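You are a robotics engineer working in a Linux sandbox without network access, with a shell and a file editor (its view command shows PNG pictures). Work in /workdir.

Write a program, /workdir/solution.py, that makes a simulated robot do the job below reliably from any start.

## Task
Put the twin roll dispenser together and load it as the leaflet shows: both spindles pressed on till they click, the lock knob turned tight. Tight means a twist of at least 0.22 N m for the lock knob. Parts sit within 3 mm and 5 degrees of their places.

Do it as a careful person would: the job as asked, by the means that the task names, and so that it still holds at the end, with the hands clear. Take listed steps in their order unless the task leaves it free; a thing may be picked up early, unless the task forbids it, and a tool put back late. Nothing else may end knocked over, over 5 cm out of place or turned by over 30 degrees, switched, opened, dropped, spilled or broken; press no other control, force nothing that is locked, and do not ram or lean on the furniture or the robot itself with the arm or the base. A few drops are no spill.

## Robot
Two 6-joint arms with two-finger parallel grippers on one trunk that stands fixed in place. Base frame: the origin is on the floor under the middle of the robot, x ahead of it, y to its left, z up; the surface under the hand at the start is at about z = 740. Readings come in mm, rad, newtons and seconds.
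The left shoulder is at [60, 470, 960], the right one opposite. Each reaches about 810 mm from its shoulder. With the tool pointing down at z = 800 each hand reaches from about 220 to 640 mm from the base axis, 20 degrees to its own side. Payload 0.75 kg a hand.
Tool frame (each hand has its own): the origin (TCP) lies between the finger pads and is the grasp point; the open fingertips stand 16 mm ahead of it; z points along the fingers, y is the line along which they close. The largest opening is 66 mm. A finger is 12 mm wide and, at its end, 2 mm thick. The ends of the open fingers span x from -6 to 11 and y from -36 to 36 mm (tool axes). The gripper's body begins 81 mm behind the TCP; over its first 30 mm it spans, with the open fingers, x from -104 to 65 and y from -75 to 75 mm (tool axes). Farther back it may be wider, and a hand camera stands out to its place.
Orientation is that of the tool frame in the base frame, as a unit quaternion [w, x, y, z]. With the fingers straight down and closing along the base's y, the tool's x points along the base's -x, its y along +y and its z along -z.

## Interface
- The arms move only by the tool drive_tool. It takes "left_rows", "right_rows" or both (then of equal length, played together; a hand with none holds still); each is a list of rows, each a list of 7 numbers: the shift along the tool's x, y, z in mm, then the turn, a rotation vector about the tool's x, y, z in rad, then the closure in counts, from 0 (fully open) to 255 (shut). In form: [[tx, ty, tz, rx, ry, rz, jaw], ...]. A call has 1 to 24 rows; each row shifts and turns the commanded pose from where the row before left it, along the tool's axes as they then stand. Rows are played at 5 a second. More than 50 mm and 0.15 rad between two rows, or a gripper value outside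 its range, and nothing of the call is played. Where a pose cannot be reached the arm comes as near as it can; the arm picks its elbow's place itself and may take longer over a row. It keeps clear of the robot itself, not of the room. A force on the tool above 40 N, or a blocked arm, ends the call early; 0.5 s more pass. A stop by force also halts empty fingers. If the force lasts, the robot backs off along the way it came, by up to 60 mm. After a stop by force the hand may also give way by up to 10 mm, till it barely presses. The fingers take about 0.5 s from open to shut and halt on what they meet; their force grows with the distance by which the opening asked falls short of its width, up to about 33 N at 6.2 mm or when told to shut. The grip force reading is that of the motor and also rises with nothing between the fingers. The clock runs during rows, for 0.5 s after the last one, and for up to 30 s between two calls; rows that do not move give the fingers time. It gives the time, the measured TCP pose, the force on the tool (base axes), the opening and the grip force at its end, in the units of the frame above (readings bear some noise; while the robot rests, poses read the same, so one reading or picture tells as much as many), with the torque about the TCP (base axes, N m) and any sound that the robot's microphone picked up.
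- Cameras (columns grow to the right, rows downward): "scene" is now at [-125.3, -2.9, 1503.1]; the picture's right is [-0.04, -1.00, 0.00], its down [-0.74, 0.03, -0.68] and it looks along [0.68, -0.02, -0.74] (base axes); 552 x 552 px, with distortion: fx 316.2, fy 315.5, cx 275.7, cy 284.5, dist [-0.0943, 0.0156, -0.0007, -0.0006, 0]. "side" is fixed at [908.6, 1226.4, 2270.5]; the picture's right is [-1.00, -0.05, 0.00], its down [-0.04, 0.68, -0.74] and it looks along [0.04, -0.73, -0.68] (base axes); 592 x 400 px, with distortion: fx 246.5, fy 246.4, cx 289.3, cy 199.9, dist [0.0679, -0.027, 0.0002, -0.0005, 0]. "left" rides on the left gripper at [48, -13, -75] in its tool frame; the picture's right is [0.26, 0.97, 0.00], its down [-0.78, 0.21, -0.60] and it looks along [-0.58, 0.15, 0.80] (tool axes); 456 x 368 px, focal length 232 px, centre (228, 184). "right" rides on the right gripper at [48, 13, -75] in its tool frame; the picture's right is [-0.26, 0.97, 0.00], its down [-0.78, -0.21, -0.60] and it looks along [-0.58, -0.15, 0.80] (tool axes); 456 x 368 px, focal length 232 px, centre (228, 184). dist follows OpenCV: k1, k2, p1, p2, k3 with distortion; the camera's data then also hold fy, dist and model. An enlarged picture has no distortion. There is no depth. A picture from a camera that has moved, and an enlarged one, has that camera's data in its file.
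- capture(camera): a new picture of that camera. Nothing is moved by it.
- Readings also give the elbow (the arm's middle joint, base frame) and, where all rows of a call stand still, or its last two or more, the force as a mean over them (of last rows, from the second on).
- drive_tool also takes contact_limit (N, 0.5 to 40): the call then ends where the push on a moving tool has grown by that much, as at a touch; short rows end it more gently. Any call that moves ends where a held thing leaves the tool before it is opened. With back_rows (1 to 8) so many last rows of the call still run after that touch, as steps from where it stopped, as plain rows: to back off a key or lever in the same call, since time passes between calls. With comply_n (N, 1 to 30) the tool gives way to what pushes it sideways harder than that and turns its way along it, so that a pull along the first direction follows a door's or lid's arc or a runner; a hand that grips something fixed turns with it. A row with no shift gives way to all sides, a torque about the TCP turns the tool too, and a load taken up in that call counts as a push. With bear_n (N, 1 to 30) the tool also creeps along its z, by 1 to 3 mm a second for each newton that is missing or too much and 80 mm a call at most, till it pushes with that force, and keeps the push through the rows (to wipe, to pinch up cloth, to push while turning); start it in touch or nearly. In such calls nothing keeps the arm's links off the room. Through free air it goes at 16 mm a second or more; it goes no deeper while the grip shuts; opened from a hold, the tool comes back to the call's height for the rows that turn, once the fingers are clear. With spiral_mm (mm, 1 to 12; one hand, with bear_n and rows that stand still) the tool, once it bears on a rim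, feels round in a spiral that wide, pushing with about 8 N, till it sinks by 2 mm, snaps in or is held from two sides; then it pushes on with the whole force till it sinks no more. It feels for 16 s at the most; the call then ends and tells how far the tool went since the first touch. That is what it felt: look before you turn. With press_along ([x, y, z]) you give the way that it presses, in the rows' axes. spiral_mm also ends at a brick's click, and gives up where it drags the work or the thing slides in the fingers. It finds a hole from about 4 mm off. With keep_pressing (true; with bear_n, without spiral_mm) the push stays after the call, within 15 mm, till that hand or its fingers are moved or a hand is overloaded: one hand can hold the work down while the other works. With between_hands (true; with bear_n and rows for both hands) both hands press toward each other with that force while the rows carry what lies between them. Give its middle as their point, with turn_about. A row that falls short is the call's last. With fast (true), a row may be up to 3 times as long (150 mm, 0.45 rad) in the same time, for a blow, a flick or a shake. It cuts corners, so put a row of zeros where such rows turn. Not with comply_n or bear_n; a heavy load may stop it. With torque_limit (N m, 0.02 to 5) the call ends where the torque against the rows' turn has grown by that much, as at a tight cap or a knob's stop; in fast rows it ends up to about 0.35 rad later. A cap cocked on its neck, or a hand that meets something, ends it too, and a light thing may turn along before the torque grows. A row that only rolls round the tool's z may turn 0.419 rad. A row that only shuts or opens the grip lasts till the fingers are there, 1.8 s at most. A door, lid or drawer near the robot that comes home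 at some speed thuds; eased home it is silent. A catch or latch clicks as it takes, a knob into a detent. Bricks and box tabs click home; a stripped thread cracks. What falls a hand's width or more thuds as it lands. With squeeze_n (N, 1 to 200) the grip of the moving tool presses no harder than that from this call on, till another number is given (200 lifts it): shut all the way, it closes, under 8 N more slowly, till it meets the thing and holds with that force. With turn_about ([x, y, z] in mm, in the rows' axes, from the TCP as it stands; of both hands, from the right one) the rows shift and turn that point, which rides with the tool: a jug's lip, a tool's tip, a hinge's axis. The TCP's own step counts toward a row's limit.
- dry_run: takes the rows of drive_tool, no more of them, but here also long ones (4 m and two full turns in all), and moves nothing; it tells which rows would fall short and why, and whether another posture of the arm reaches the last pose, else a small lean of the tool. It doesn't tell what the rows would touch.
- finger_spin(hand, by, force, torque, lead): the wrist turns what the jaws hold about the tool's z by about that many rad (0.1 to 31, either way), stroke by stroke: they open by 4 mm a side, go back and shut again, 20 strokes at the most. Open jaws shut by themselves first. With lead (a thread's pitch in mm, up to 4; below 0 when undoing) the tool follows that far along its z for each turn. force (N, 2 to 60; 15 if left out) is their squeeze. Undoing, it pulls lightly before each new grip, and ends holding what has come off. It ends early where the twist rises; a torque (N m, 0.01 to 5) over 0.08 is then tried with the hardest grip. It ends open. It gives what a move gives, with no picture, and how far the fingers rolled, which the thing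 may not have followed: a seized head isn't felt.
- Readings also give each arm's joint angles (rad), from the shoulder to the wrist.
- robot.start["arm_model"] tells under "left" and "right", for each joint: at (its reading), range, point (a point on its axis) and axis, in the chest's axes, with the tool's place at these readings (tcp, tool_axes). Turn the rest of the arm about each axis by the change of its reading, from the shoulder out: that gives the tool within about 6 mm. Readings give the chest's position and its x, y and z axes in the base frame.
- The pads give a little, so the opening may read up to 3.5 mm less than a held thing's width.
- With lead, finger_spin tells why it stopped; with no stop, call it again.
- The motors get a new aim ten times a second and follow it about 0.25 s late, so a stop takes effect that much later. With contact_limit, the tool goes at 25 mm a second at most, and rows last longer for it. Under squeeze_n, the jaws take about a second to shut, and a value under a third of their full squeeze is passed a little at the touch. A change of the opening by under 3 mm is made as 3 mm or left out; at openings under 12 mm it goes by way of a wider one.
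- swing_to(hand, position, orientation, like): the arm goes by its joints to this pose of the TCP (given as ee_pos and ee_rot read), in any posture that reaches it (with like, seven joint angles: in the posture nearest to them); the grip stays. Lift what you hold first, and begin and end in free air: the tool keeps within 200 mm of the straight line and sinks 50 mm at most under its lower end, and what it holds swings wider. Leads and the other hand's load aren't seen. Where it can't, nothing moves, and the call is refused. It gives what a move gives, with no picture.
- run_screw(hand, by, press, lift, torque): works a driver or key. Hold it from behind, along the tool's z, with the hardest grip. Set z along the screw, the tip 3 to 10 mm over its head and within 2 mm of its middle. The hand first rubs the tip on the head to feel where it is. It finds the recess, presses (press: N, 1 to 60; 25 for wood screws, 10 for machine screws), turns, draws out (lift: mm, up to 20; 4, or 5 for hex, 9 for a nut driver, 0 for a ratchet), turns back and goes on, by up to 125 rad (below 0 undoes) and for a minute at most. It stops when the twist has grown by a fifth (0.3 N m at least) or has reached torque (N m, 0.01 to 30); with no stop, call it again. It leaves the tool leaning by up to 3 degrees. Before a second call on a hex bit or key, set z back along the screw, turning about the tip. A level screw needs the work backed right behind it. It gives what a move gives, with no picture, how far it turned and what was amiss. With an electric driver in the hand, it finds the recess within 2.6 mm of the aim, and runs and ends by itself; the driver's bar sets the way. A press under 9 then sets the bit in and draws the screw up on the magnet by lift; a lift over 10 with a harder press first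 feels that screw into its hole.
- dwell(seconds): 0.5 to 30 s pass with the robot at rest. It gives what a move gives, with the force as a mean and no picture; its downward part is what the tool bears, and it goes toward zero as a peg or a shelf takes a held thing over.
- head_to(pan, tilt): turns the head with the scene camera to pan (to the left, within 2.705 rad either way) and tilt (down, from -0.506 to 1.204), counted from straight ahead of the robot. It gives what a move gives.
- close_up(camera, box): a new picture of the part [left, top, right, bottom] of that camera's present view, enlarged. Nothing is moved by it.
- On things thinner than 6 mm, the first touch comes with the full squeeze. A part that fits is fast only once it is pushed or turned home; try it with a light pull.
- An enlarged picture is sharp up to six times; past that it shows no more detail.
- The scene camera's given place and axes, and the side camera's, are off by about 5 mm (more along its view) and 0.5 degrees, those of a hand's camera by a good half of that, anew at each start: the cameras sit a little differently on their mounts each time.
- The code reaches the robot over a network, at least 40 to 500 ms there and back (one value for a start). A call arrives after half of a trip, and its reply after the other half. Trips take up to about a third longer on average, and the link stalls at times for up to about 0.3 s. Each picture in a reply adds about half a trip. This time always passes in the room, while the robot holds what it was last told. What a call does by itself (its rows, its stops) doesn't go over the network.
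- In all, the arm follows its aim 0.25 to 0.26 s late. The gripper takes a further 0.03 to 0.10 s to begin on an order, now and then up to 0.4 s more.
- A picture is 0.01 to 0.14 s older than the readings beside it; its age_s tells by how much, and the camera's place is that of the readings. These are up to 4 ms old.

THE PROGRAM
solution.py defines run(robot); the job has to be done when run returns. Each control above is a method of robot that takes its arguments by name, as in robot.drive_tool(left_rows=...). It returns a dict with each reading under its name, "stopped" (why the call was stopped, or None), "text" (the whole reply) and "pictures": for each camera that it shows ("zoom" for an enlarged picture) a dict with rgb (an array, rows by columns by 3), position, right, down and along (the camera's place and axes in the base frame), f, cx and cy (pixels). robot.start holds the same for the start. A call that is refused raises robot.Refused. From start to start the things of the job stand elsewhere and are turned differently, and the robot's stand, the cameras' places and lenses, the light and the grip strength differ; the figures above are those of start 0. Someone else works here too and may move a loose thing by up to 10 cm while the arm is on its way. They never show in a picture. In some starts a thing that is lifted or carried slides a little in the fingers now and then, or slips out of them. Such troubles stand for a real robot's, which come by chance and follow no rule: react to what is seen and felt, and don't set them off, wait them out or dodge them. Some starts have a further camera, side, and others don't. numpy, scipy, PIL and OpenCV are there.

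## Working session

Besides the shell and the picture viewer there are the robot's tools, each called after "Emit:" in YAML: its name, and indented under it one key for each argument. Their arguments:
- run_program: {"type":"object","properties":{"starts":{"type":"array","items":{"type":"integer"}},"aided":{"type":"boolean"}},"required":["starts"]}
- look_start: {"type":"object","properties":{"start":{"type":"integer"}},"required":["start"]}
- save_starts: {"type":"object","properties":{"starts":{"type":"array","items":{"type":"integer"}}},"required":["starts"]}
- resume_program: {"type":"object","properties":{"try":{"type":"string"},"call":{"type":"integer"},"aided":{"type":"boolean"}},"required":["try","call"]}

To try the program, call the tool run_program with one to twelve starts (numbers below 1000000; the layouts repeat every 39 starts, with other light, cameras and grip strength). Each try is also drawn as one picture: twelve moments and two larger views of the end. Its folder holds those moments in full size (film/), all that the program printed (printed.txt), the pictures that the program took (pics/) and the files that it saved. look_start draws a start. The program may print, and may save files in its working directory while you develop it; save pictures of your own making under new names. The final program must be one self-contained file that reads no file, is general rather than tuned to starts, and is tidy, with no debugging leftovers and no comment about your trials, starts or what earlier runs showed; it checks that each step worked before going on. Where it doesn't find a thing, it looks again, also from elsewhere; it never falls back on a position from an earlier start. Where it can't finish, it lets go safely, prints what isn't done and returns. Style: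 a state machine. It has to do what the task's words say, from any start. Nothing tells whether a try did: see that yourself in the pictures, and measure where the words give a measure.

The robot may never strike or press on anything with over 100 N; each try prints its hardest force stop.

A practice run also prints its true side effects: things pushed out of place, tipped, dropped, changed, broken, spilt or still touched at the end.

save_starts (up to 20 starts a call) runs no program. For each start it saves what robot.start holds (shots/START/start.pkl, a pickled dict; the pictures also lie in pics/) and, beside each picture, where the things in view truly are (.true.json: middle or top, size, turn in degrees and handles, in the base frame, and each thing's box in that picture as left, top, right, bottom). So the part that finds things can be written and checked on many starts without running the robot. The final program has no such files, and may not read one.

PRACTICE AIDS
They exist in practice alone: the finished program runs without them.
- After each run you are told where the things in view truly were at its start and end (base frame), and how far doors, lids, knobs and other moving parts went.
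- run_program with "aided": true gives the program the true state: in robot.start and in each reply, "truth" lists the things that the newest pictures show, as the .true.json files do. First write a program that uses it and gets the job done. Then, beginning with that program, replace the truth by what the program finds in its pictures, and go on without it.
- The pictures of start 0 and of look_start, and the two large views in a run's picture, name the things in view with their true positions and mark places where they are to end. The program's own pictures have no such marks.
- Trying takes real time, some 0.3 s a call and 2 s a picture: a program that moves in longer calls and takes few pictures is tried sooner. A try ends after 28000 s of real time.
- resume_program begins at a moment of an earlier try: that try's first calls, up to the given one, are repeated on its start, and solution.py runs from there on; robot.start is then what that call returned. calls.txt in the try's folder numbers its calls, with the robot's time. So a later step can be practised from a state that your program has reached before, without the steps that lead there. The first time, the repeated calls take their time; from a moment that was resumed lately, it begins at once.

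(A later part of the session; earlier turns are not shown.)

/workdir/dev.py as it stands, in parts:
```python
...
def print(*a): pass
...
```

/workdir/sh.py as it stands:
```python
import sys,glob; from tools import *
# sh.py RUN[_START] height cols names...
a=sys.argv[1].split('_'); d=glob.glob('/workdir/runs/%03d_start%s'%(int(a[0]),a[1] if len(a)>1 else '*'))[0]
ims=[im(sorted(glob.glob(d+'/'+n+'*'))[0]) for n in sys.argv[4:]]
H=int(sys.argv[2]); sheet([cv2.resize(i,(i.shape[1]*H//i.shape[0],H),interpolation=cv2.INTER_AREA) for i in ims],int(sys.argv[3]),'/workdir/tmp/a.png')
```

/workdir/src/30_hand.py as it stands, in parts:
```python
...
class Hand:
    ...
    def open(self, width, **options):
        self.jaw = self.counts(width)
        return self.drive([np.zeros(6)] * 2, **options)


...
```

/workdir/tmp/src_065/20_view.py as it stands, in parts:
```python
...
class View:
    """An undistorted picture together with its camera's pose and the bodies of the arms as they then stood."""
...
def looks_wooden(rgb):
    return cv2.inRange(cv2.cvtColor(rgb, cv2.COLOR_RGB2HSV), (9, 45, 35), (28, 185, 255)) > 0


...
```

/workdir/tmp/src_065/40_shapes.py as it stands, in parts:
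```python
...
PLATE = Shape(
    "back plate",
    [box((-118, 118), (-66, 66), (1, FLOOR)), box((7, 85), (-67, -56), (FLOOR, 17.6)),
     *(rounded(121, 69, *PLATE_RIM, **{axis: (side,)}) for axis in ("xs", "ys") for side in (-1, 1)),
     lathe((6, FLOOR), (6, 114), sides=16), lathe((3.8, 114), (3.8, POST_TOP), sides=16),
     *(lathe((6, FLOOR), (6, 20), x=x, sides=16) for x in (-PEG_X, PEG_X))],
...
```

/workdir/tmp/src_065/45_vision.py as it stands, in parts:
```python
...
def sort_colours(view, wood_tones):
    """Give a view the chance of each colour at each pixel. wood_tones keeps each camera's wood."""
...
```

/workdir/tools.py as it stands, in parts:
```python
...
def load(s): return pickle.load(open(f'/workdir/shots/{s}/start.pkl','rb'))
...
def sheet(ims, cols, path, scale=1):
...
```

```bash
cd /workdir; ls runs/065_start233 | grep -E "^v_|^snap" | tr '\n' ' ' | cut -c1-1800; echo; grep -n -E "^2[45][0-9] " runs/065_start233/trace.txt | cut -c1-230 | head -50; cat dev.py
```

```text
snap_0_calibrate.pkl snap_101_align.pkl snap_107_enter.pkl snap_109_press.pkl snap_113_release.pkl snap_115_survey.pkl snap_122_approach.pkl snap_122_check.pkl snap_122_choose.pkl snap_126_grip.pkl snap_131_transport.pkl snap_134_align.pkl snap_143_enter.pkl snap_145_press.pkl snap_149_release.pkl snap_151_survey.pkl snap_159_approach.pkl snap_159_check.pkl snap_159_choose.pkl snap_163_grip.pkl snap_168_transport.pkl snap_170_align.pkl snap_178_enter.pkl snap_180_lower.pkl snap_190_release.pkl snap_192_survey.pkl snap_199_check.pkl snap_200_approach.pkl snap_200_choose.pkl snap_204_grip.pkl snap_210_transport.pkl snap_212_align.pkl snap_219_enter.pkl snap_221_lower.pkl snap_233_release.pkl snap_235_survey.pkl snap_242_check.pkl snap_243_approach.pkl snap_243_choose.pkl snap_247_grip.pkl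 snap_252_transport.pkl snap_253_align.pkl snap_255_recover.pkl snap_255_survey.pkl snap_260_check.pkl snap_260_choose.pkl snap_260_transport.pkl snap_261_lower.pkl snap_264_release.pkl snap_266_survey.pkl snap_273_approach.pkl snap_273_check.pkl snap_273_choose.pkl snap_277_grip.pkl snap_283_transport.pkl snap_285_align.pkl snap_287_recover.pkl snap_287_survey.pkl snap_292_check.pkl snap_292_choose.pkl snap_292_transport.pkl snap_294_lower.pkl snap_298_release.pkl snap_300_survey.pkl snap_307_approach.pkl snap_307_check.pkl snap_307_choose.pkl snap_311_grip.pkl snap_316_transport.pkl snap_318_align.pkl snap_320_recover.pkl snap_320_survey.pkl snap_325_check.pkl snap_325_choose.pkl snap_325_transport.pkl snap_327_lower.pkl snap_330_release.pkl snap_332_survey.pkl snap_339_approach.pkl snap_339_check.pkl snap_339_choose.pkl snap_343_grip.pkl snap_348_transport.pkl snap_350_align.pkl snap_352_recover.pkl snap_352_survey.pkl snap_357_check.pkl snap_357_choose.pkl snap_357_transport.pkl snap_

184:242 426s check
199:243 426s choose
200:243 426s approach roll left seat cost 1.0 pitch 0->0 rise 26
202:247 437s grip
204:252 446s transport
205:253 451s align
219:255 451s recover
220:255 451s survey
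# ---- dev only
import pickle as _pk, time as _tm, os as _os, sys as _sys, traceback as _tb, io as _io
np.set_printoptions(precision=2,suppress=True,linewidth=200)
_T=[]; sys_print=print
def print(*a): pass
def tr(*a):
    s=' '.join(('%.2f'%x if isinstance(x,(float,np.floating)) else str(x)) for x in a); _T.append(s); open('trace.txt','a').write(s+'\n')
class Logged:
    def __init__(s,robot):
        s.r=robot; s.start=robot.start; s.Refused=robot.Refused; s.n=0; s.t=robot.start.get('time',0); s.last=robot.start; s.truth=None
    def __getattr__(s,k):
        f=getattr(s.r,k)
        def g(**a):
            r=f(**a); s.n+=1; s.t=r.get('time',s.t); s.truth=r.get('truth',s.truth)
            if 'time' in r:
                s.last=r; h=a.get('hand') or ('left' if 'left_rows' in a else 'right')
                ex=[l for l in r['text'].split('\n') if not l.startswith(('time','left','right','chest','head','stops so far')) or 'turned' in l or 'rolled' in l]
                open('calls.log','a').write('%d %.1f %s %s %s p%s F%s w%s g%s %s %s\n'%(s.n,s.t,k,h,{x:y for x,y in a.items() if x not in('left_rows','right_rows','position','orientation','like','hand')},r[h+'_ee_pos'],r[h+'_ft_force'],r[h+'_grip_width'],r[h+'_finger_force'],r['stopped'] or '',ex or ''))
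                if ex or r['stopped']: tr('   !',s.n,r['stopped'] or '',' | '.join(ex)[:300])
            return r
        return g
def _consts():
    d={k:v for k,v in globals().items() if isinstance(v,(type,Shape,Solid)) and getattr(v,'__module__',__name__)==__name__}
    return d
def _save(job,R,state):
    ids={id(v):k for k,v in _consts().items()}; ids[id(R)]='robot'
    class P(_pk.Pickler):
        def persistent_id(s,o): return ids.get(id(o))
    import zlib
    b=_io.BytesIO(); P(b).dump((job,R.n,state)); open('snap_%d_%s.pkl'%(R.n,state),'wb').write(zlib.compress(b.getvalue(),1))
def _load(path,R):
    import zlib
    class U(_pk.Unpickler):
        def persistent_load(s,k): return R if k=='robot' else globals()[k]
    return U(_io.BytesIO(zlib.decompress(open(path,'rb').read()))).load()
exec(open('/workdir/viz.py').read())
_state=['']
_look=Job.look
def _l(s,*a,**k):
    v=_look(s,*a,**k); R=s.rig.robot
    for x in v:
        cv2.imwrite('v_%d_%s.jpg'%(R.n,x.camera),overlay(x,s.bench.things,[],2)[...,::-1],[1,88])
        _pk.dump(dict(camera=x.camera,png=cv2.imencode('.png',x.rgb)[1],pose=x.pose,f=x.f,centre=x.centre,tones=dict(s.wood_tones),truth=R.truth,state=_state[0],
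            hands={k:(h.q,h.width,h.pose) for k,h in s.rig.hands.items()},things=[(t.shape.name,t.pose,getattr(t.carrier,'side',t.carrier is not None),t is (s.move and s.move.thing)) for t in s.bench.things]),open('look_%03d.pkl'%R.n,'wb'))
    return v
Job.look=_l
_judge=judge; _quiet=[0]
def judge(thing,views,hiding,*a,**k):
    b=thing.pose; m=thing.middle; r=_judge(thing,views,hiding,*a,**k)
    if 'reaches' not in k and (views[0].size[0]<1000 or length(thing.middle-m)>2 or (r or 0)<.6):
        tr('   fit',thing.shape.name,[v.camera[0] for v in views],r if r is None else round(r,2),thing.middle-m,as_step(thing.pose@inverse(b))[3:]/DEG)
    return r
_bm=Bench.map_the_rest
def _m(s,view):
    _bm(s,view); hiding=[]
    H=s.relief(3).heights-TABLE
    cv2.imwrite('map.jpg',np.vstack([cv2.resize(overlay(view,s.things,hiding,1),None,fx=.6,fy=.6,interpolation=cv2.INTER_AREA)[::-1,::-1,::-1],cv2.resize(np.uint8(np.dstack([s.top*100,s.bare*100,np.clip(H*.8+(H>0)*50,0,255)])),(1020,480),interpolation=cv2.INTER_NEAREST)[::-1,::-1]]))
Bench.map_the_rest=_m
def st(job,tag):
    m=job.move; h=m.hand; r=inverse(job.goal())@m.thing.pose; L=job.rig.robot.last
    tr('   ',tag,'rel',r[:3,3].round(1),(as_step(r)[3:]/DEG).round(1),'F',L.get(h.side+'_mean force',L[h.side+'_ft_force']),'w',h.width,*(['Tz',h.twist] if m.thing.shape is KNOB else []))
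def near(job,thing):
    T=[t for t in job.rig.robot.truth or [] if KIND.get(t['name']) is thing.shape]
    return min(T,key=lambda t:length(np.array(t['centre'])-thing.middle)) if T else None
def tru(job,tag,save=True):
    m=job.move; V=job.look('scene',around(np.vstack([m.thing.points,job.plate.points]),8)); t=near(job,m.thing); p=near(job,job.plate)
    if save: cv2.imwrite('e_%s.jpg'%tag,overlay(V[0],job.bench.things,[],2)[...,::-1])
    if t and p: tr('    true',tag,(np.array(t['centre'])-p['centre'])-(carry(job.goal(),m.thing.shape.middle[None])[0]-job.plate.middle),'tilt',t['tilt'],'yaw',t['yaw'],'plate',p['centre'],p['yaw'],p['tilt'])
_go=Hand.go; _job=[None]
def _g(s,pose,*a,**k):
    r=_go(s,pose,*a,**k); J=_job[0]
    if (len(a)>1 or k.get('push') is not None) and J and J.move and J.move.thing.carrier is s: st(J,'%d p%d to %.0f'%(s.rig.robot.n,a[1] if len(a)>1 else k['push'],(inverse(J.goal())@pose@J.move.thing.local)[2,3]))
    return r
Hand.go=_g
_roll=Hand.roll
def _r(s,a,*b,**k):
    r=_roll(s,a,*b,**k)
    if abs(a)<.1: tr('      twist',s.twist,s.forces[2])
    return r
Hand.roll=_r
def run(robot):
    R=Logged(robot); t0=_tm.time()
    if R.t>0:
        w=open('/workdir/resume.txt').read().split(); job,R.n,name=_load(w[0],R); job.__dict__={'strokes':0,'snug':False,**job.__dict__}; state=getattr(job,w[1] if len(w)>1 else name)
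    else: job=Job(R); state=job.calibrate
    _job[0]=job
    if _os.path.exists('/workdir/hook.py'): exec(open('/workdir/hook.py').read(),globals())
    if globals().get("EXP"): EXP(job); state=None
    try:
        while state:
            _save(job,R,state.__name__); m=job.move; name=_state[0]=state.__name__
            if globals().get('STOP') and STOP(job,name): break
            tr('%d %.0fs %s'%(R.n,R.t,name),*([m.thing.shape.name,m.hand.side,'seat' if m.seat else 'spot %s'%m.goal[:2,3],'cost %.1f pitch %d->%d rise %d'%(m.cost,180-lean(m.thing.pose@m.grip)/DEG,180-lean(job.goal()@m.grip)/DEG,m.rise)] if name=='approach' else []))
            try: state=state()
            except Trouble as e: tr('TROUBLE',e); state=job.after(e)
            if name=='calibrate': tr('    sightings',[sum(x[0]==k for x in job.rig.calibration.sightings) for k in SIDES])
            if name in('grip','align','slot_in','confirm_slot','press','thread','screw','regrip','tighten') and job.move: st(job,name) if name!='grip' else tr('    w',job.move.hand.width)
    except Exception: tr(_tb.format_exc()[-900:])
    tr('end %d calls %.0fs sim %.0fs real'%(R.n,R.t,_tm.time()-t0),'seated',sum(bool(s.part) for s in job.seats))
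    sys_print('\n'.join([l for l in _T[:-1] if l.startswith(('TROUBLE','Trace'))][-4:]+_T[-1:]))
```

```bash
cd /workdir; sed -n 199,222p runs/065_start233/trace.txt | cut -c1-200; ls runs/065_start233 | grep -E "^v_2[45]"; python3 sh.py 65_233 368 3 v_254 v_255 v_246 v_247
```

```text
243 426s choose
243 426s approach roll left seat cost 1.0 pitch 0->0 rise 26
   fit roll ['l', 's'] 0.88 [-0.56 -0.07  0.  ] [0. 0. 0.]
247 437s grip
    w 30.40
252 446s transport
253 451s align
   fit back plate ['l', 's'] 0.58 [-0.13 -0.1   0.  ] [ 0.    0.   -0.03]
   fit roll ['l', 's'] 0.28 [ 0.34 -0.43  0.6 ] [-0.63 -0.01  0.  ]
   fit roll ['l', 's'] 0.29 [-1.7   0.18 -4.1 ] [-4.3   7.74  0.1 ]
   fit roll ['l', 's'] 0.30 [ 6.5   3.47 -1.87] [ 5.1  -9.07  0.03]
   fit roll ['l', 's'] 0.29 [-7.46 -3.44 -5.66] [-10.6   17.78   0.23]
   fit roll ['l', 's'] 0.14 [ 6.22  3.82 -5.97] [ 4.63 -7.52  0.01]
   fit roll ['l', 's'] 0.23 [-0.35 -1.43  7.09] [-3.21  3.17  0.05]
   fit roll ['l', 's'] 0.29 [-1.56  0.34  5.51] [-4.26  7.67  0.1 ]
   fit roll ['l', 's'] 0.17 [4.09 2.41 1.91] [ 2.33 -4.16  0.03]
   fit roll ['l', 's'] 0.32 [-6.58 -2.39  3.06] [-9.54 16.71  0.33]
   fit roll ['l', 's'] 0.14 [-0.11 -0.26 -3.05] [ 2.09 -3.44  0.02]
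TROUBLE the roll does not show in the hand
    align rel [ -0.3  -0.  157.2] [ 0.2  0.  -0. ] F [7.17, 3.0, 0.24] w 29.20
255 451s recover
255 451s survey
260 458s check
260 458s choose
v_243_scene.jpg
v_246_left.jpg
v_247_scene.jpg
v_254_left.jpg
v_255_scene.jpg
```

View /workdir/tmp/a.png

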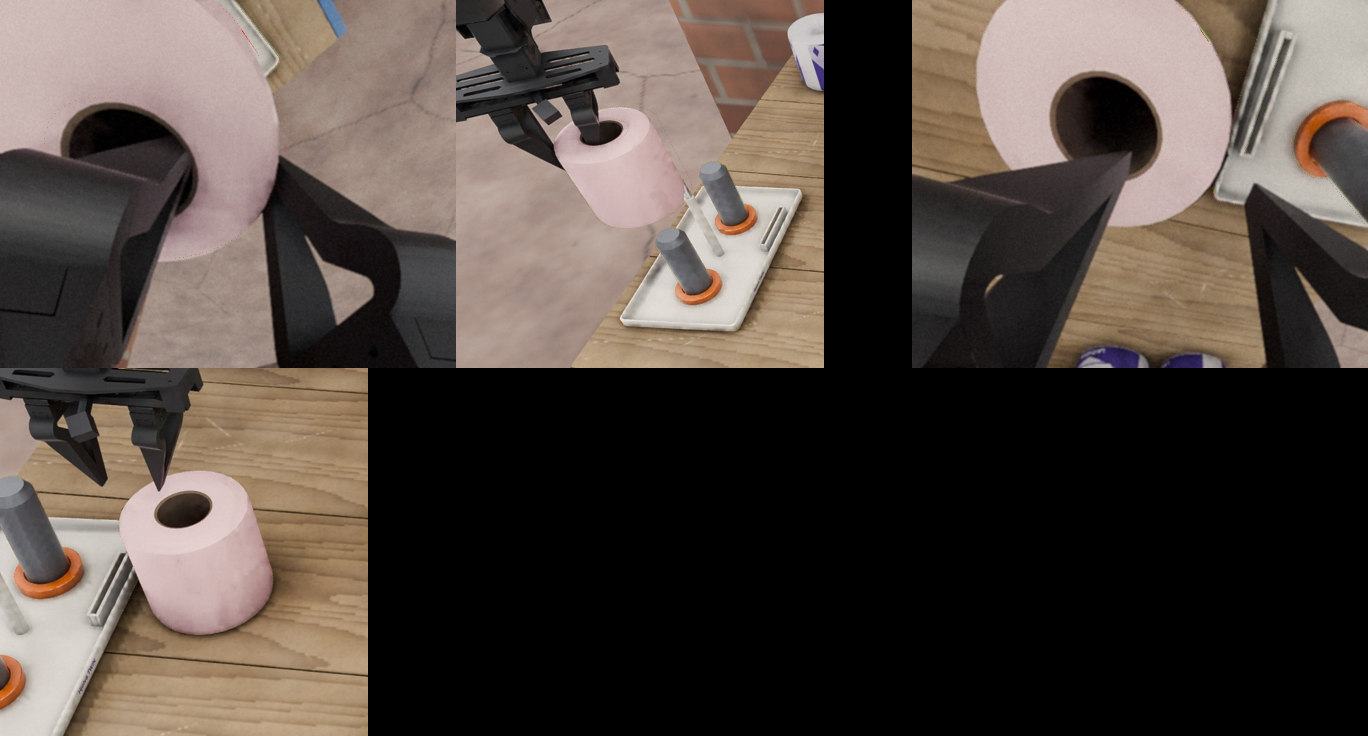

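```bash
cd /workdir; cat snap.py; sed -n 1,200p src/20_view.py | grep -n -A12 -E "def tones|def looks_wooden"; cat > an53.py <<'E'
import sys; from snap import *
from tools import sheet
import glob
run,start=int(sys.argv[1]),int(sys.argv[2]); name=sys.argv[3]
ims=[]
for n in sys.argv[4:]:
    f='/workdir/runs/%03d_start%d/look_%03d.pkl'%(run,start,int(n))
    import pickle; d=pickle.load(open(f,'rb'))
    print(n,d['camera'],{k:v.round(2) for k,v in d['tones'].items()})
    rgb=cv2.imdecode(d['png'],1); v=View.__new__(View); v.rgb=rgb; v.camera=d['camera']
    print('  wooden',looks_wooden(cv2.GaussianBlur(rgb,(0,0),.8)).mean())
    sort_colours(v,dict(d['tones']))
    sh=globals()[name]
    for i in (rgb,np.uint8(np.dstack([v.colours[sh],v.colours['wood']+v.colours['shade'],v.colours[PLATE].clip(0,1)])*255)): ims.append(cv2.resize(i,(i.shape[1]*300//i.shape[0],300)))
sheet(ims,4,'/workdir/tmp/a.png')
E
python3 an53.py 65 233 ROLL 246 247 254 255
```

```text
import build,sys,os
_cwd=os.getcwd(); os.chdir('/workdir/tmp')
exec(build.src+open('/workdir/dev.py').read()); os.chdir(_cwd); print=sys_print
def snap(run,n,start='*'):
    import glob
    class R: pass
    return _load(glob.glob('/workdir/runs/%03d_start%s/snap_%s_*.pkl'%(run,start,n))[0],R())[0]

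import glob,pickle
SH={s.name:s for s in (PLATE,SPINDLE,RING,ROLL,SHUTTER,BLOCK,COVER,KNOB)}
def looks(run,start='*'): return sorted(glob.glob('/workdir/runs/%03d_start%s/look_*.pkl'%(run,start)))
def look(f):
    d=pickle.load(open(f,'rb')); v=View(d['camera'],dict(rgb=cv2.imdecode(d['png'],1),f=d['f'],cx=d['centre'][0]+.5,cy=d['centre'][1]+.5),d['pose'])
    d['view']=sort_colours(v,d['tones']); d['T']=[Thing(SH[t[0]],t[1]) for t in d['things']]; d['n']=int(f[-7:-4])
    d['moved']=next((T for T,t in zip(d['T'],d['things']) if t[3]),None)
    d['arms']=[(P@p,s) for q,w,P in d['hands'].values() for p,s in gripper_bodies(w)]+[(l,ARM_LINK) for k,(q,w,P) in d['hands'].items() for l in link_poses(k,q)[1:3]]
    v.arms=d['arms']; d['hide']=lambda t:bodies_of(o for o in d['T'] if o is not t)
    return d
__all__=[k for k in globals() if not k.startswith('__')]
59:def tones(rgb):
60-    """Colours as ln(red / green), ln(blue / green) and ln(brightness)."""
61-    level = np.log(rgb.astype(np.float32) + 4)
62-    return np.dstack([np.minimum(level[..., 0] - level[..., 1], 0.9),
63-                      np.maximum(level[..., 2] - level[..., 1], -1.3),
64-                      np.log(rgb.mean(2, dtype=np.float32) + 4)])
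65-
66-
67-def white_balance(view):
68-    """Factors for red, green and blue that give the wood, the colour that prevails on the bench, its usual tone."""
69-    x, y = np.mgrid[330:700:12, -650:650:12].reshape(2, -1)
70-    pixels = view.project(np.c_[x, y, np.full(len(x), TABLE)])
71-    columns, rows = pixels[view.shows(pixels)].round().astype(int).T
--
79:def looks_wooden(rgb):
80-    return cv2.inRange(cv2.cvtColor(rgb, cv2.COLOR_RGB2HSV), (9, 45, 35), (28, 185, 255)) > 0
81-
82-
83-class BenchMap:
84-    """The bench top seen from above at 1 mm a pixel; rows run along x, columns along y."""
85-
86-    ORIGIN = np.array([150.0, -850.0])
87-    SHAPE = (800, 1700)
88-    PATCH = 18
89-
90-    def __init__(self, views):
91-        self.rgb = np.zeros(self.SHAPE + (3,), np.uint8)
246 left {'scene': array([ 0.14, -0.19,  5.01]), 'left': array([ 0.19, -0.26,  4.79])}
  wooden 0.3071426868802441
247 scene {'scene': array([ 0.18, -0.25,  4.93]), 'left': array([ 0.19, -0.26,  4.79])}
  wooden 0.5963590894770007
254 left {'scene': array([ 0.18, -0.25,  4.93]), 'left': array([ 0.13, -0.08,  4.93])}
  wooden 0.288448703279939
255 scene {'scene': array([ 0.14, -0.15,  5.  ]), 'left': array([ 0.13, -0.08,  4.93])}
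  wooden 0.4974270111321151
```

View /workdir/tmp/a.png

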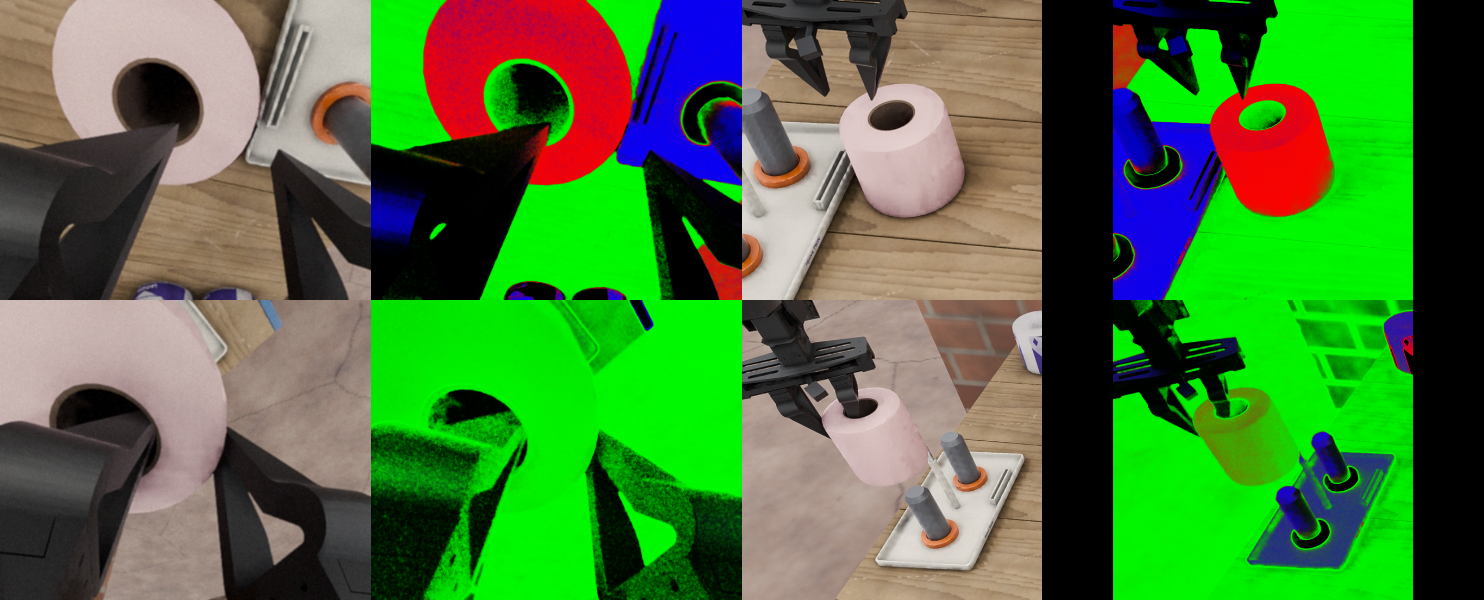

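```bash
cd /workdir; python3 brief.py 65 207 | cut -c1-260 | head -60; awk '/^571 .*approach/{p=1} p{print}' runs/065_start207/trace.txt | grep -v "  fit" | cut -c1-200 | head -120
```

```text
== 065_start207

58  roll L [315. 465.] 3.0 0->0:
81  ring L [570. 450.] 3.0 10->10:
107  plate R [390. 60.] 18.3 25->25: ! 118 stopped in row 7 (right hand): the held thing left  <<TROUBLE the right hand was stopped: stopped in row 7 (right hand): the>>
127  plate R [390. 60.] 18.3 25->25:
155  spindle L 1.4 37->54:..
192  spindle R 1.5 35->54:..
232  ring L 0.3 0->0 rise 6:..
274  ring L 0.5 0->0 rise 6:....
321  roll L 1.0 0->0 rise 26:..
360  plate L [345. -45.] 1.0 25->25: ! 369 stopped in row 5 (left hand): the held thing left t <<TROUBLE the left hand was stopped: stopped in row 5 (left hand): the h>>
378  plate L [345. -45.] 1.0 25->25: ! 388 stopped in row 6 (left hand): the held thing left t <<TROUBLE the left hand was stopped: stopped in row 6 (left hand): the h>>
397  plate L [345. -15.] 1.1 10->10:
423  roll L 1.0 0->0 rise 26:..
467  shutter R 1.0 0->0:........ orient
519  cover R 0.1 10->10:.....
571  knob R 0.1 0->0: thread <<TROUBLE the lock knob does not catch the thread>> <<TROUBLE the back plate is no longer where it was>> ! 617 stopped in row 3 (right hand): the held thing left  <<TROUBLE the right hand was stopped: stopped in row 3 (right hand):
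626  knob R 0.0 0->0: <<TROUBLE the lock knob is no longer where it was>> search
665  knob R 1.0 0->0: <<TROUBLE the lock knob is no longer where it was>>
680  knob R 0.2 0->0: <<TROUBLE the lock knob is no longer where it was>>
693  knob R 0.1 0->0: <<TROUBLE the lock knob is no longer where it was>>
706  knob R 0.5 0->0: <<TROUBLE the lock knob is no longer where it was>>
719  knob R 0.5 0->0: <<TROUBLE the lock knob is no longer where it was>> search
758  knob R 1.0 0->0: <<TROUBLE the lock knob is no longer where it was>>
773  knob R 0.2 0->0: <<TROUBLE the lock knob is no longer where it was>> search
812  knob R 1.0 0->0: <<TROUBLE the lock knob is no longer where it was>> give_up <<end 823 calls 1845s sim 2507s real seated 8>>
571 1182s approach lock knob right seat cost 0.1 pitch 0->0 rise 0
576 1200s grip
    w 34.30
581 1210s transport
583 1220s align
    align rel [ 0.2  0.2 14.9] [ 0.2 -0.1 -0.1] F [-4.82, -8.68, -1.46] w 34.30 Tz 0.02
590 1228s thread
    594 p0 to 7 rel [ 0.1 -0.2 10. ] [ 0.1 -0.3  0.1] F [1.31, 3.35, 10.52] w 34.30 Tz -0.01
    598 p0 to 21 rel [-0.5 -4.4 21.5] [-1.7  0.8  8.2] F [-0.12, 0.14, -3.37] w 34.30 Tz -0.02
TROUBLE the lock knob does not catch the thread
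    thread rel [-0.5 -4.4 21.5] [-1.7  0.8  8.2] F [-0.12, 0.14, -3.37] w 34.30 Tz -0.02
598 1251s recover
598 1251s survey
605 1267s check
605 1267s choose
605 1267s transport
608 1284s align
TROUBLE the back plate is no longer where it was
    align rel [-0.4 -0.3 16.4] [ 0.1 -0.1  0. ] F [0.94, 1.71, 2.04] w 34.30 Tz 0.04
614 1289s recover
614 1289s survey
   ! 617 stopped in row 3 (right hand): the held thing left the tool; the commanded pose is now the measured one stopped in row 3 (right hand): the held thing left the tool; the commanded pose is now 
TROUBLE the right hand was stopped: stopped in row 3 (right hand): the held thing left the tool; the commanded pose is now the measured one
617 1303s recover
619 1306s survey
626 1317s check
626 1317s choose
626 1317s approach lock knob right seat cost 0.0 pitch 0->0 rise 0
TROUBLE the lock knob is no longer where it was
630 1329s recover
632 1333s survey
639 1343s check
639 1343s choose
639 1343s search
665 1438s choose
665 1438s approach lock knob right seat cost 1.0 pitch 0->0 rise 0
TROUBLE the lock knob is no longer where it was
670 1451s recover
672 1455s survey
680 1469s check
680 1469s choose
680 1469s approach lock knob right seat cost 0.2 pitch 0->0 rise 0
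TROUBLE the lock knob is no longer where it was
684 1479s recover
686 1483s survey
693 1491s check
693 1491s choose
693 1491s approach lock knob right seat cost 0.1 pitch 0->0 rise 0
TROUBLE the lock knob is no longer where it was
697 1503s recover
699 1507s survey
706 1517s check
706 1517s choose
706 1517s approach lock knob right seat cost 0.5 pitch 0->0 rise 0
TROUBLE the lock knob is no longer where it was
710 1530s recover
712 1534s survey
719 1544s check
719 1544s choose
719 1544s approach lock knob right seat cost 0.5 pitch 0->0 rise 0
TROUBLE the lock knob is no longer where it was
723 1556s recover
725 1560s survey
732 1570s check
732 1570s choose
732 1570s search
758 1666s choose
758 1666s approach lock knob right seat cost 1.0 pitch 0->0 rise 0
TROUBLE the lock knob is no longer where it was
763 1679s recover
765 1683s survey
773 1697s check
773 1697s choose
773 1697s approach lock knob right seat cost 0.2 pitch 0->0 rise 0
TROUBLE the lock knob is no longer where it was
777 1707s recover
779 1711s survey
786 1720s check
786 1720s choose
786 1720s search
812 1815s choose
812 1815s approach lock knob right seat cost 1.0 pitch 0->0 rise 0
TROUBLE the lock knob is no longer where it was
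817 1828s give_up
end 823 calls 1845s sim 2507s real seated 8
```

```bash
cd /workdir; awk '/^583 .*align/{p=1} /^665 .*approach/{p=0} p{print}' runs/065_start207/trace.txt | cut -c1-160 | head -70;  ls runs/065_start207 | grep -E "^v_(59|6[0-7])" | tr '\n' ' '; grep -E "^(59[0-9]|61[0-9]) " runs/065_start207/calls.log | cut -c1-170
```

```text
583 1220s align
   fit cover ['r', 's'] 0.94 [0.02 0.03 0.  ] [0.   0.   0.08]
   fit lock knob ['r', 's'] 0.80 [ 0.25  0.65 -0.72] [-1.38  2.54  0.01]
   fit cover ['r', 's'] 0.94 [-0.01 -0.02  0.  ] [ 0.    0.   -0.04]
   fit lock knob ['r', 's'] 0.85 [ 0.32  0.19 -0.27] [ 0.42 -0.68 -0.01]
    align rel [ 0.2  0.2 14.9] [ 0.2 -0.1 -0.1] F [-4.82, -8.68, -1.46] w 34.30 Tz 0.02
590 1228s thread
    594 p0 to 7 rel [ 0.1 -0.2 10. ] [ 0.1 -0.3  0.1] F [1.31, 3.35, 10.52] w 34.30 Tz -0.01
    598 p0 to 21 rel [-0.5 -4.4 21.5] [-1.7  0.8  8.2] F [-0.12, 0.14, -3.37] w 34.30 Tz -0.02
TROUBLE the lock knob does not catch the thread
    thread rel [-0.5 -4.4 21.5] [-1.7  0.8  8.2] F [-0.12, 0.14, -3.37] w 34.30 Tz -0.02
598 1251s recover
598 1251s survey
   fit cover ['s'] 0.10 [-1.8   2.07  0.  ] [ 0.    0.   -0.55]
605 1267s check
605 1267s choose
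605 1267s transport
608 1284s align
   fit cover ['r', 's'] 0.52 [-0.46 -0.34  0.  ] [ 0.    0.   -0.23]
   fit lock knob ['r', 's'] 0.65 [ 0.5   0.28 -0.85] [0.9  0.96 0.  ]
   fit lock knob ['r', 's'] 0.63 [ 2.24 -1.2  -1.4 ] [-3.84 -4.61 -0.05]
   fit lock knob ['r', 's'] 0.67 [-1.2   1.54 -1.13] [2.75 3.   0.06]
   fit cover ['r', 's'] 0.48 [-3.1   1.99  0.  ] [ 0.    0.   -0.91]
TROUBLE the back plate is no longer where it was
    align rel [-0.4 -0.3 16.4] [ 0.1 -0.1  0. ] F [0.94, 1.71, 2.04] w 34.30 Tz 0.04
614 1289s recover
614 1289s survey
   ! 617 stopped in row 3 (right hand): the held thing left the tool; the commanded pose is now the measured one stopped in row 3 (right hand): the held thing l
TROUBLE the right hand was stopped: stopped in row 3 (right hand): the held thing left the tool; the commanded pose is now the measured one
617 1303s recover
619 1306s survey
   fit lock knob ['s'] 0.08 [1.93 1.99 0.  ] [ 0.    0.   -2.56]
626 1317s check
626 1317s choose
626 1317s approach lock knob right seat cost 0.0 pitch 0->0 rise 0
   fit lock knob ['r', 's'] 0.36 [ 5.18 -2.04  0.  ] [0.   0.   2.01]
TROUBLE the lock knob is no longer where it was
630 1329s recover
632 1333s survey
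   fit lock knob ['s'] 0.50 [-0.02  0.01  0.  ] [ 0.   0.  -0.4]
639 1343s check
639 1343s choose
639 1343s search
665 1438s choose
v_609_right.jpg v_610_scene.jpg v_613_right.jpg v_614_scene.jpg v_61_left.jpg v_629_right.jpg v_62_scene.jpg v_630_scene.jpg v_642_left.jpg v_644_left.jpg v_646_left.jpg v_648_left.jpg v_654_left.jpg v_660_right.jpg v_662_right.jpg v_669_right.jpg v_670_scene.jpg 590 1227.6 drive_tool right {} p[348.5, -14.8, 911.4] F[-5.4, -9.1, -2.1] w34.3 g32.8  
591 1230.5 drive_tool right {} p[348.2, -13.3, 911.3] F[-0.2, 0.2, 1.3] w34.3 g32.6  
592 1232.1 drive_tool right {} p[348.5, -12.7, 907.8] F[-6.5, -9.5, -1.9] w34.3 g33.0  
593 1233.7 drive_tool right {} p[349.3, -13.5, 906.2] F[-2.8, -3.5, 2.6] w34.3 g32.5  
594 1235.3 drive_tool right {} p[349.4, -13.4, 906.1] F[1.4, 4.1, 10.4] w34.3 g33.0  
595 1240.9 drive_tool right {} p[347.9, -14.3, 906.5] F[-2.9, -4.7, 2.1] w34.3 g32.9  
596 1245.2 drive_tool right {} p[348.4, -12.6, 907.0] F[-3.8, -6.3, 2.4] w34.3 g32.2  
597 1249.2 drive_tool right {} p[352.3, -14.1, 905.5] F[3.7, 5.8, 7.7] w34.3 g33.3  
598 1251.4 drive_tool right {} p[352.8, -12.9, 918.2] F[0.9, 0.7, -3.2] w34.3 g33.2  
599 1257.2 drive_tool right {} p[494.8, -141.0, 904.2] F[-0.7, -0.7, 1.8] w34.3 g33.4  
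611 1287.3 drive_tool right {} p[355.7, -17.1, 934.1] F[-5.2, -8.2, -1.1] w34.3 g32.7  
612 1289.1 drive_tool right {} p[355.1, -17.6, 909.2] F[1.0, 2.1, 2.3] w34.3 g32.9  
615 1296.2 drive_tool right {} p[498.6, -150.7, 904.5] F[1.2, 1.9, 1.6] w34.3 g33.0  
616 1301.8 drive_tool right {} p[599.2, -476.2, 805.0] F[-3.1, -0.9, 2.3] w34.3 g32.7  
617 1302.9 drive_tool right {} p[600.0, -483.2, 803.5] F[-2.5, -0.4, 2.0] w0.0 g25.7 stopped in row 3 (right hand): the held thing left the tool; the commanded pose is no
618 1304.5 drive_tool right {} p[600.1, -483.2, 803.5] F[3.0, -0.6, -0.7] w0.0 g25.9  
619 1306.1 drive_tool right {} p[600.2, -483.2, 803.8] F[2.0, 1.1, -1.8] w45.8 g0.2  
```

```bash
cd /workdir; python3 sh.py 65_207 340 4 v_609 v_610 v_613 v_614 v_629 v_630 v_669 v_670
```

```text
(no output)
```

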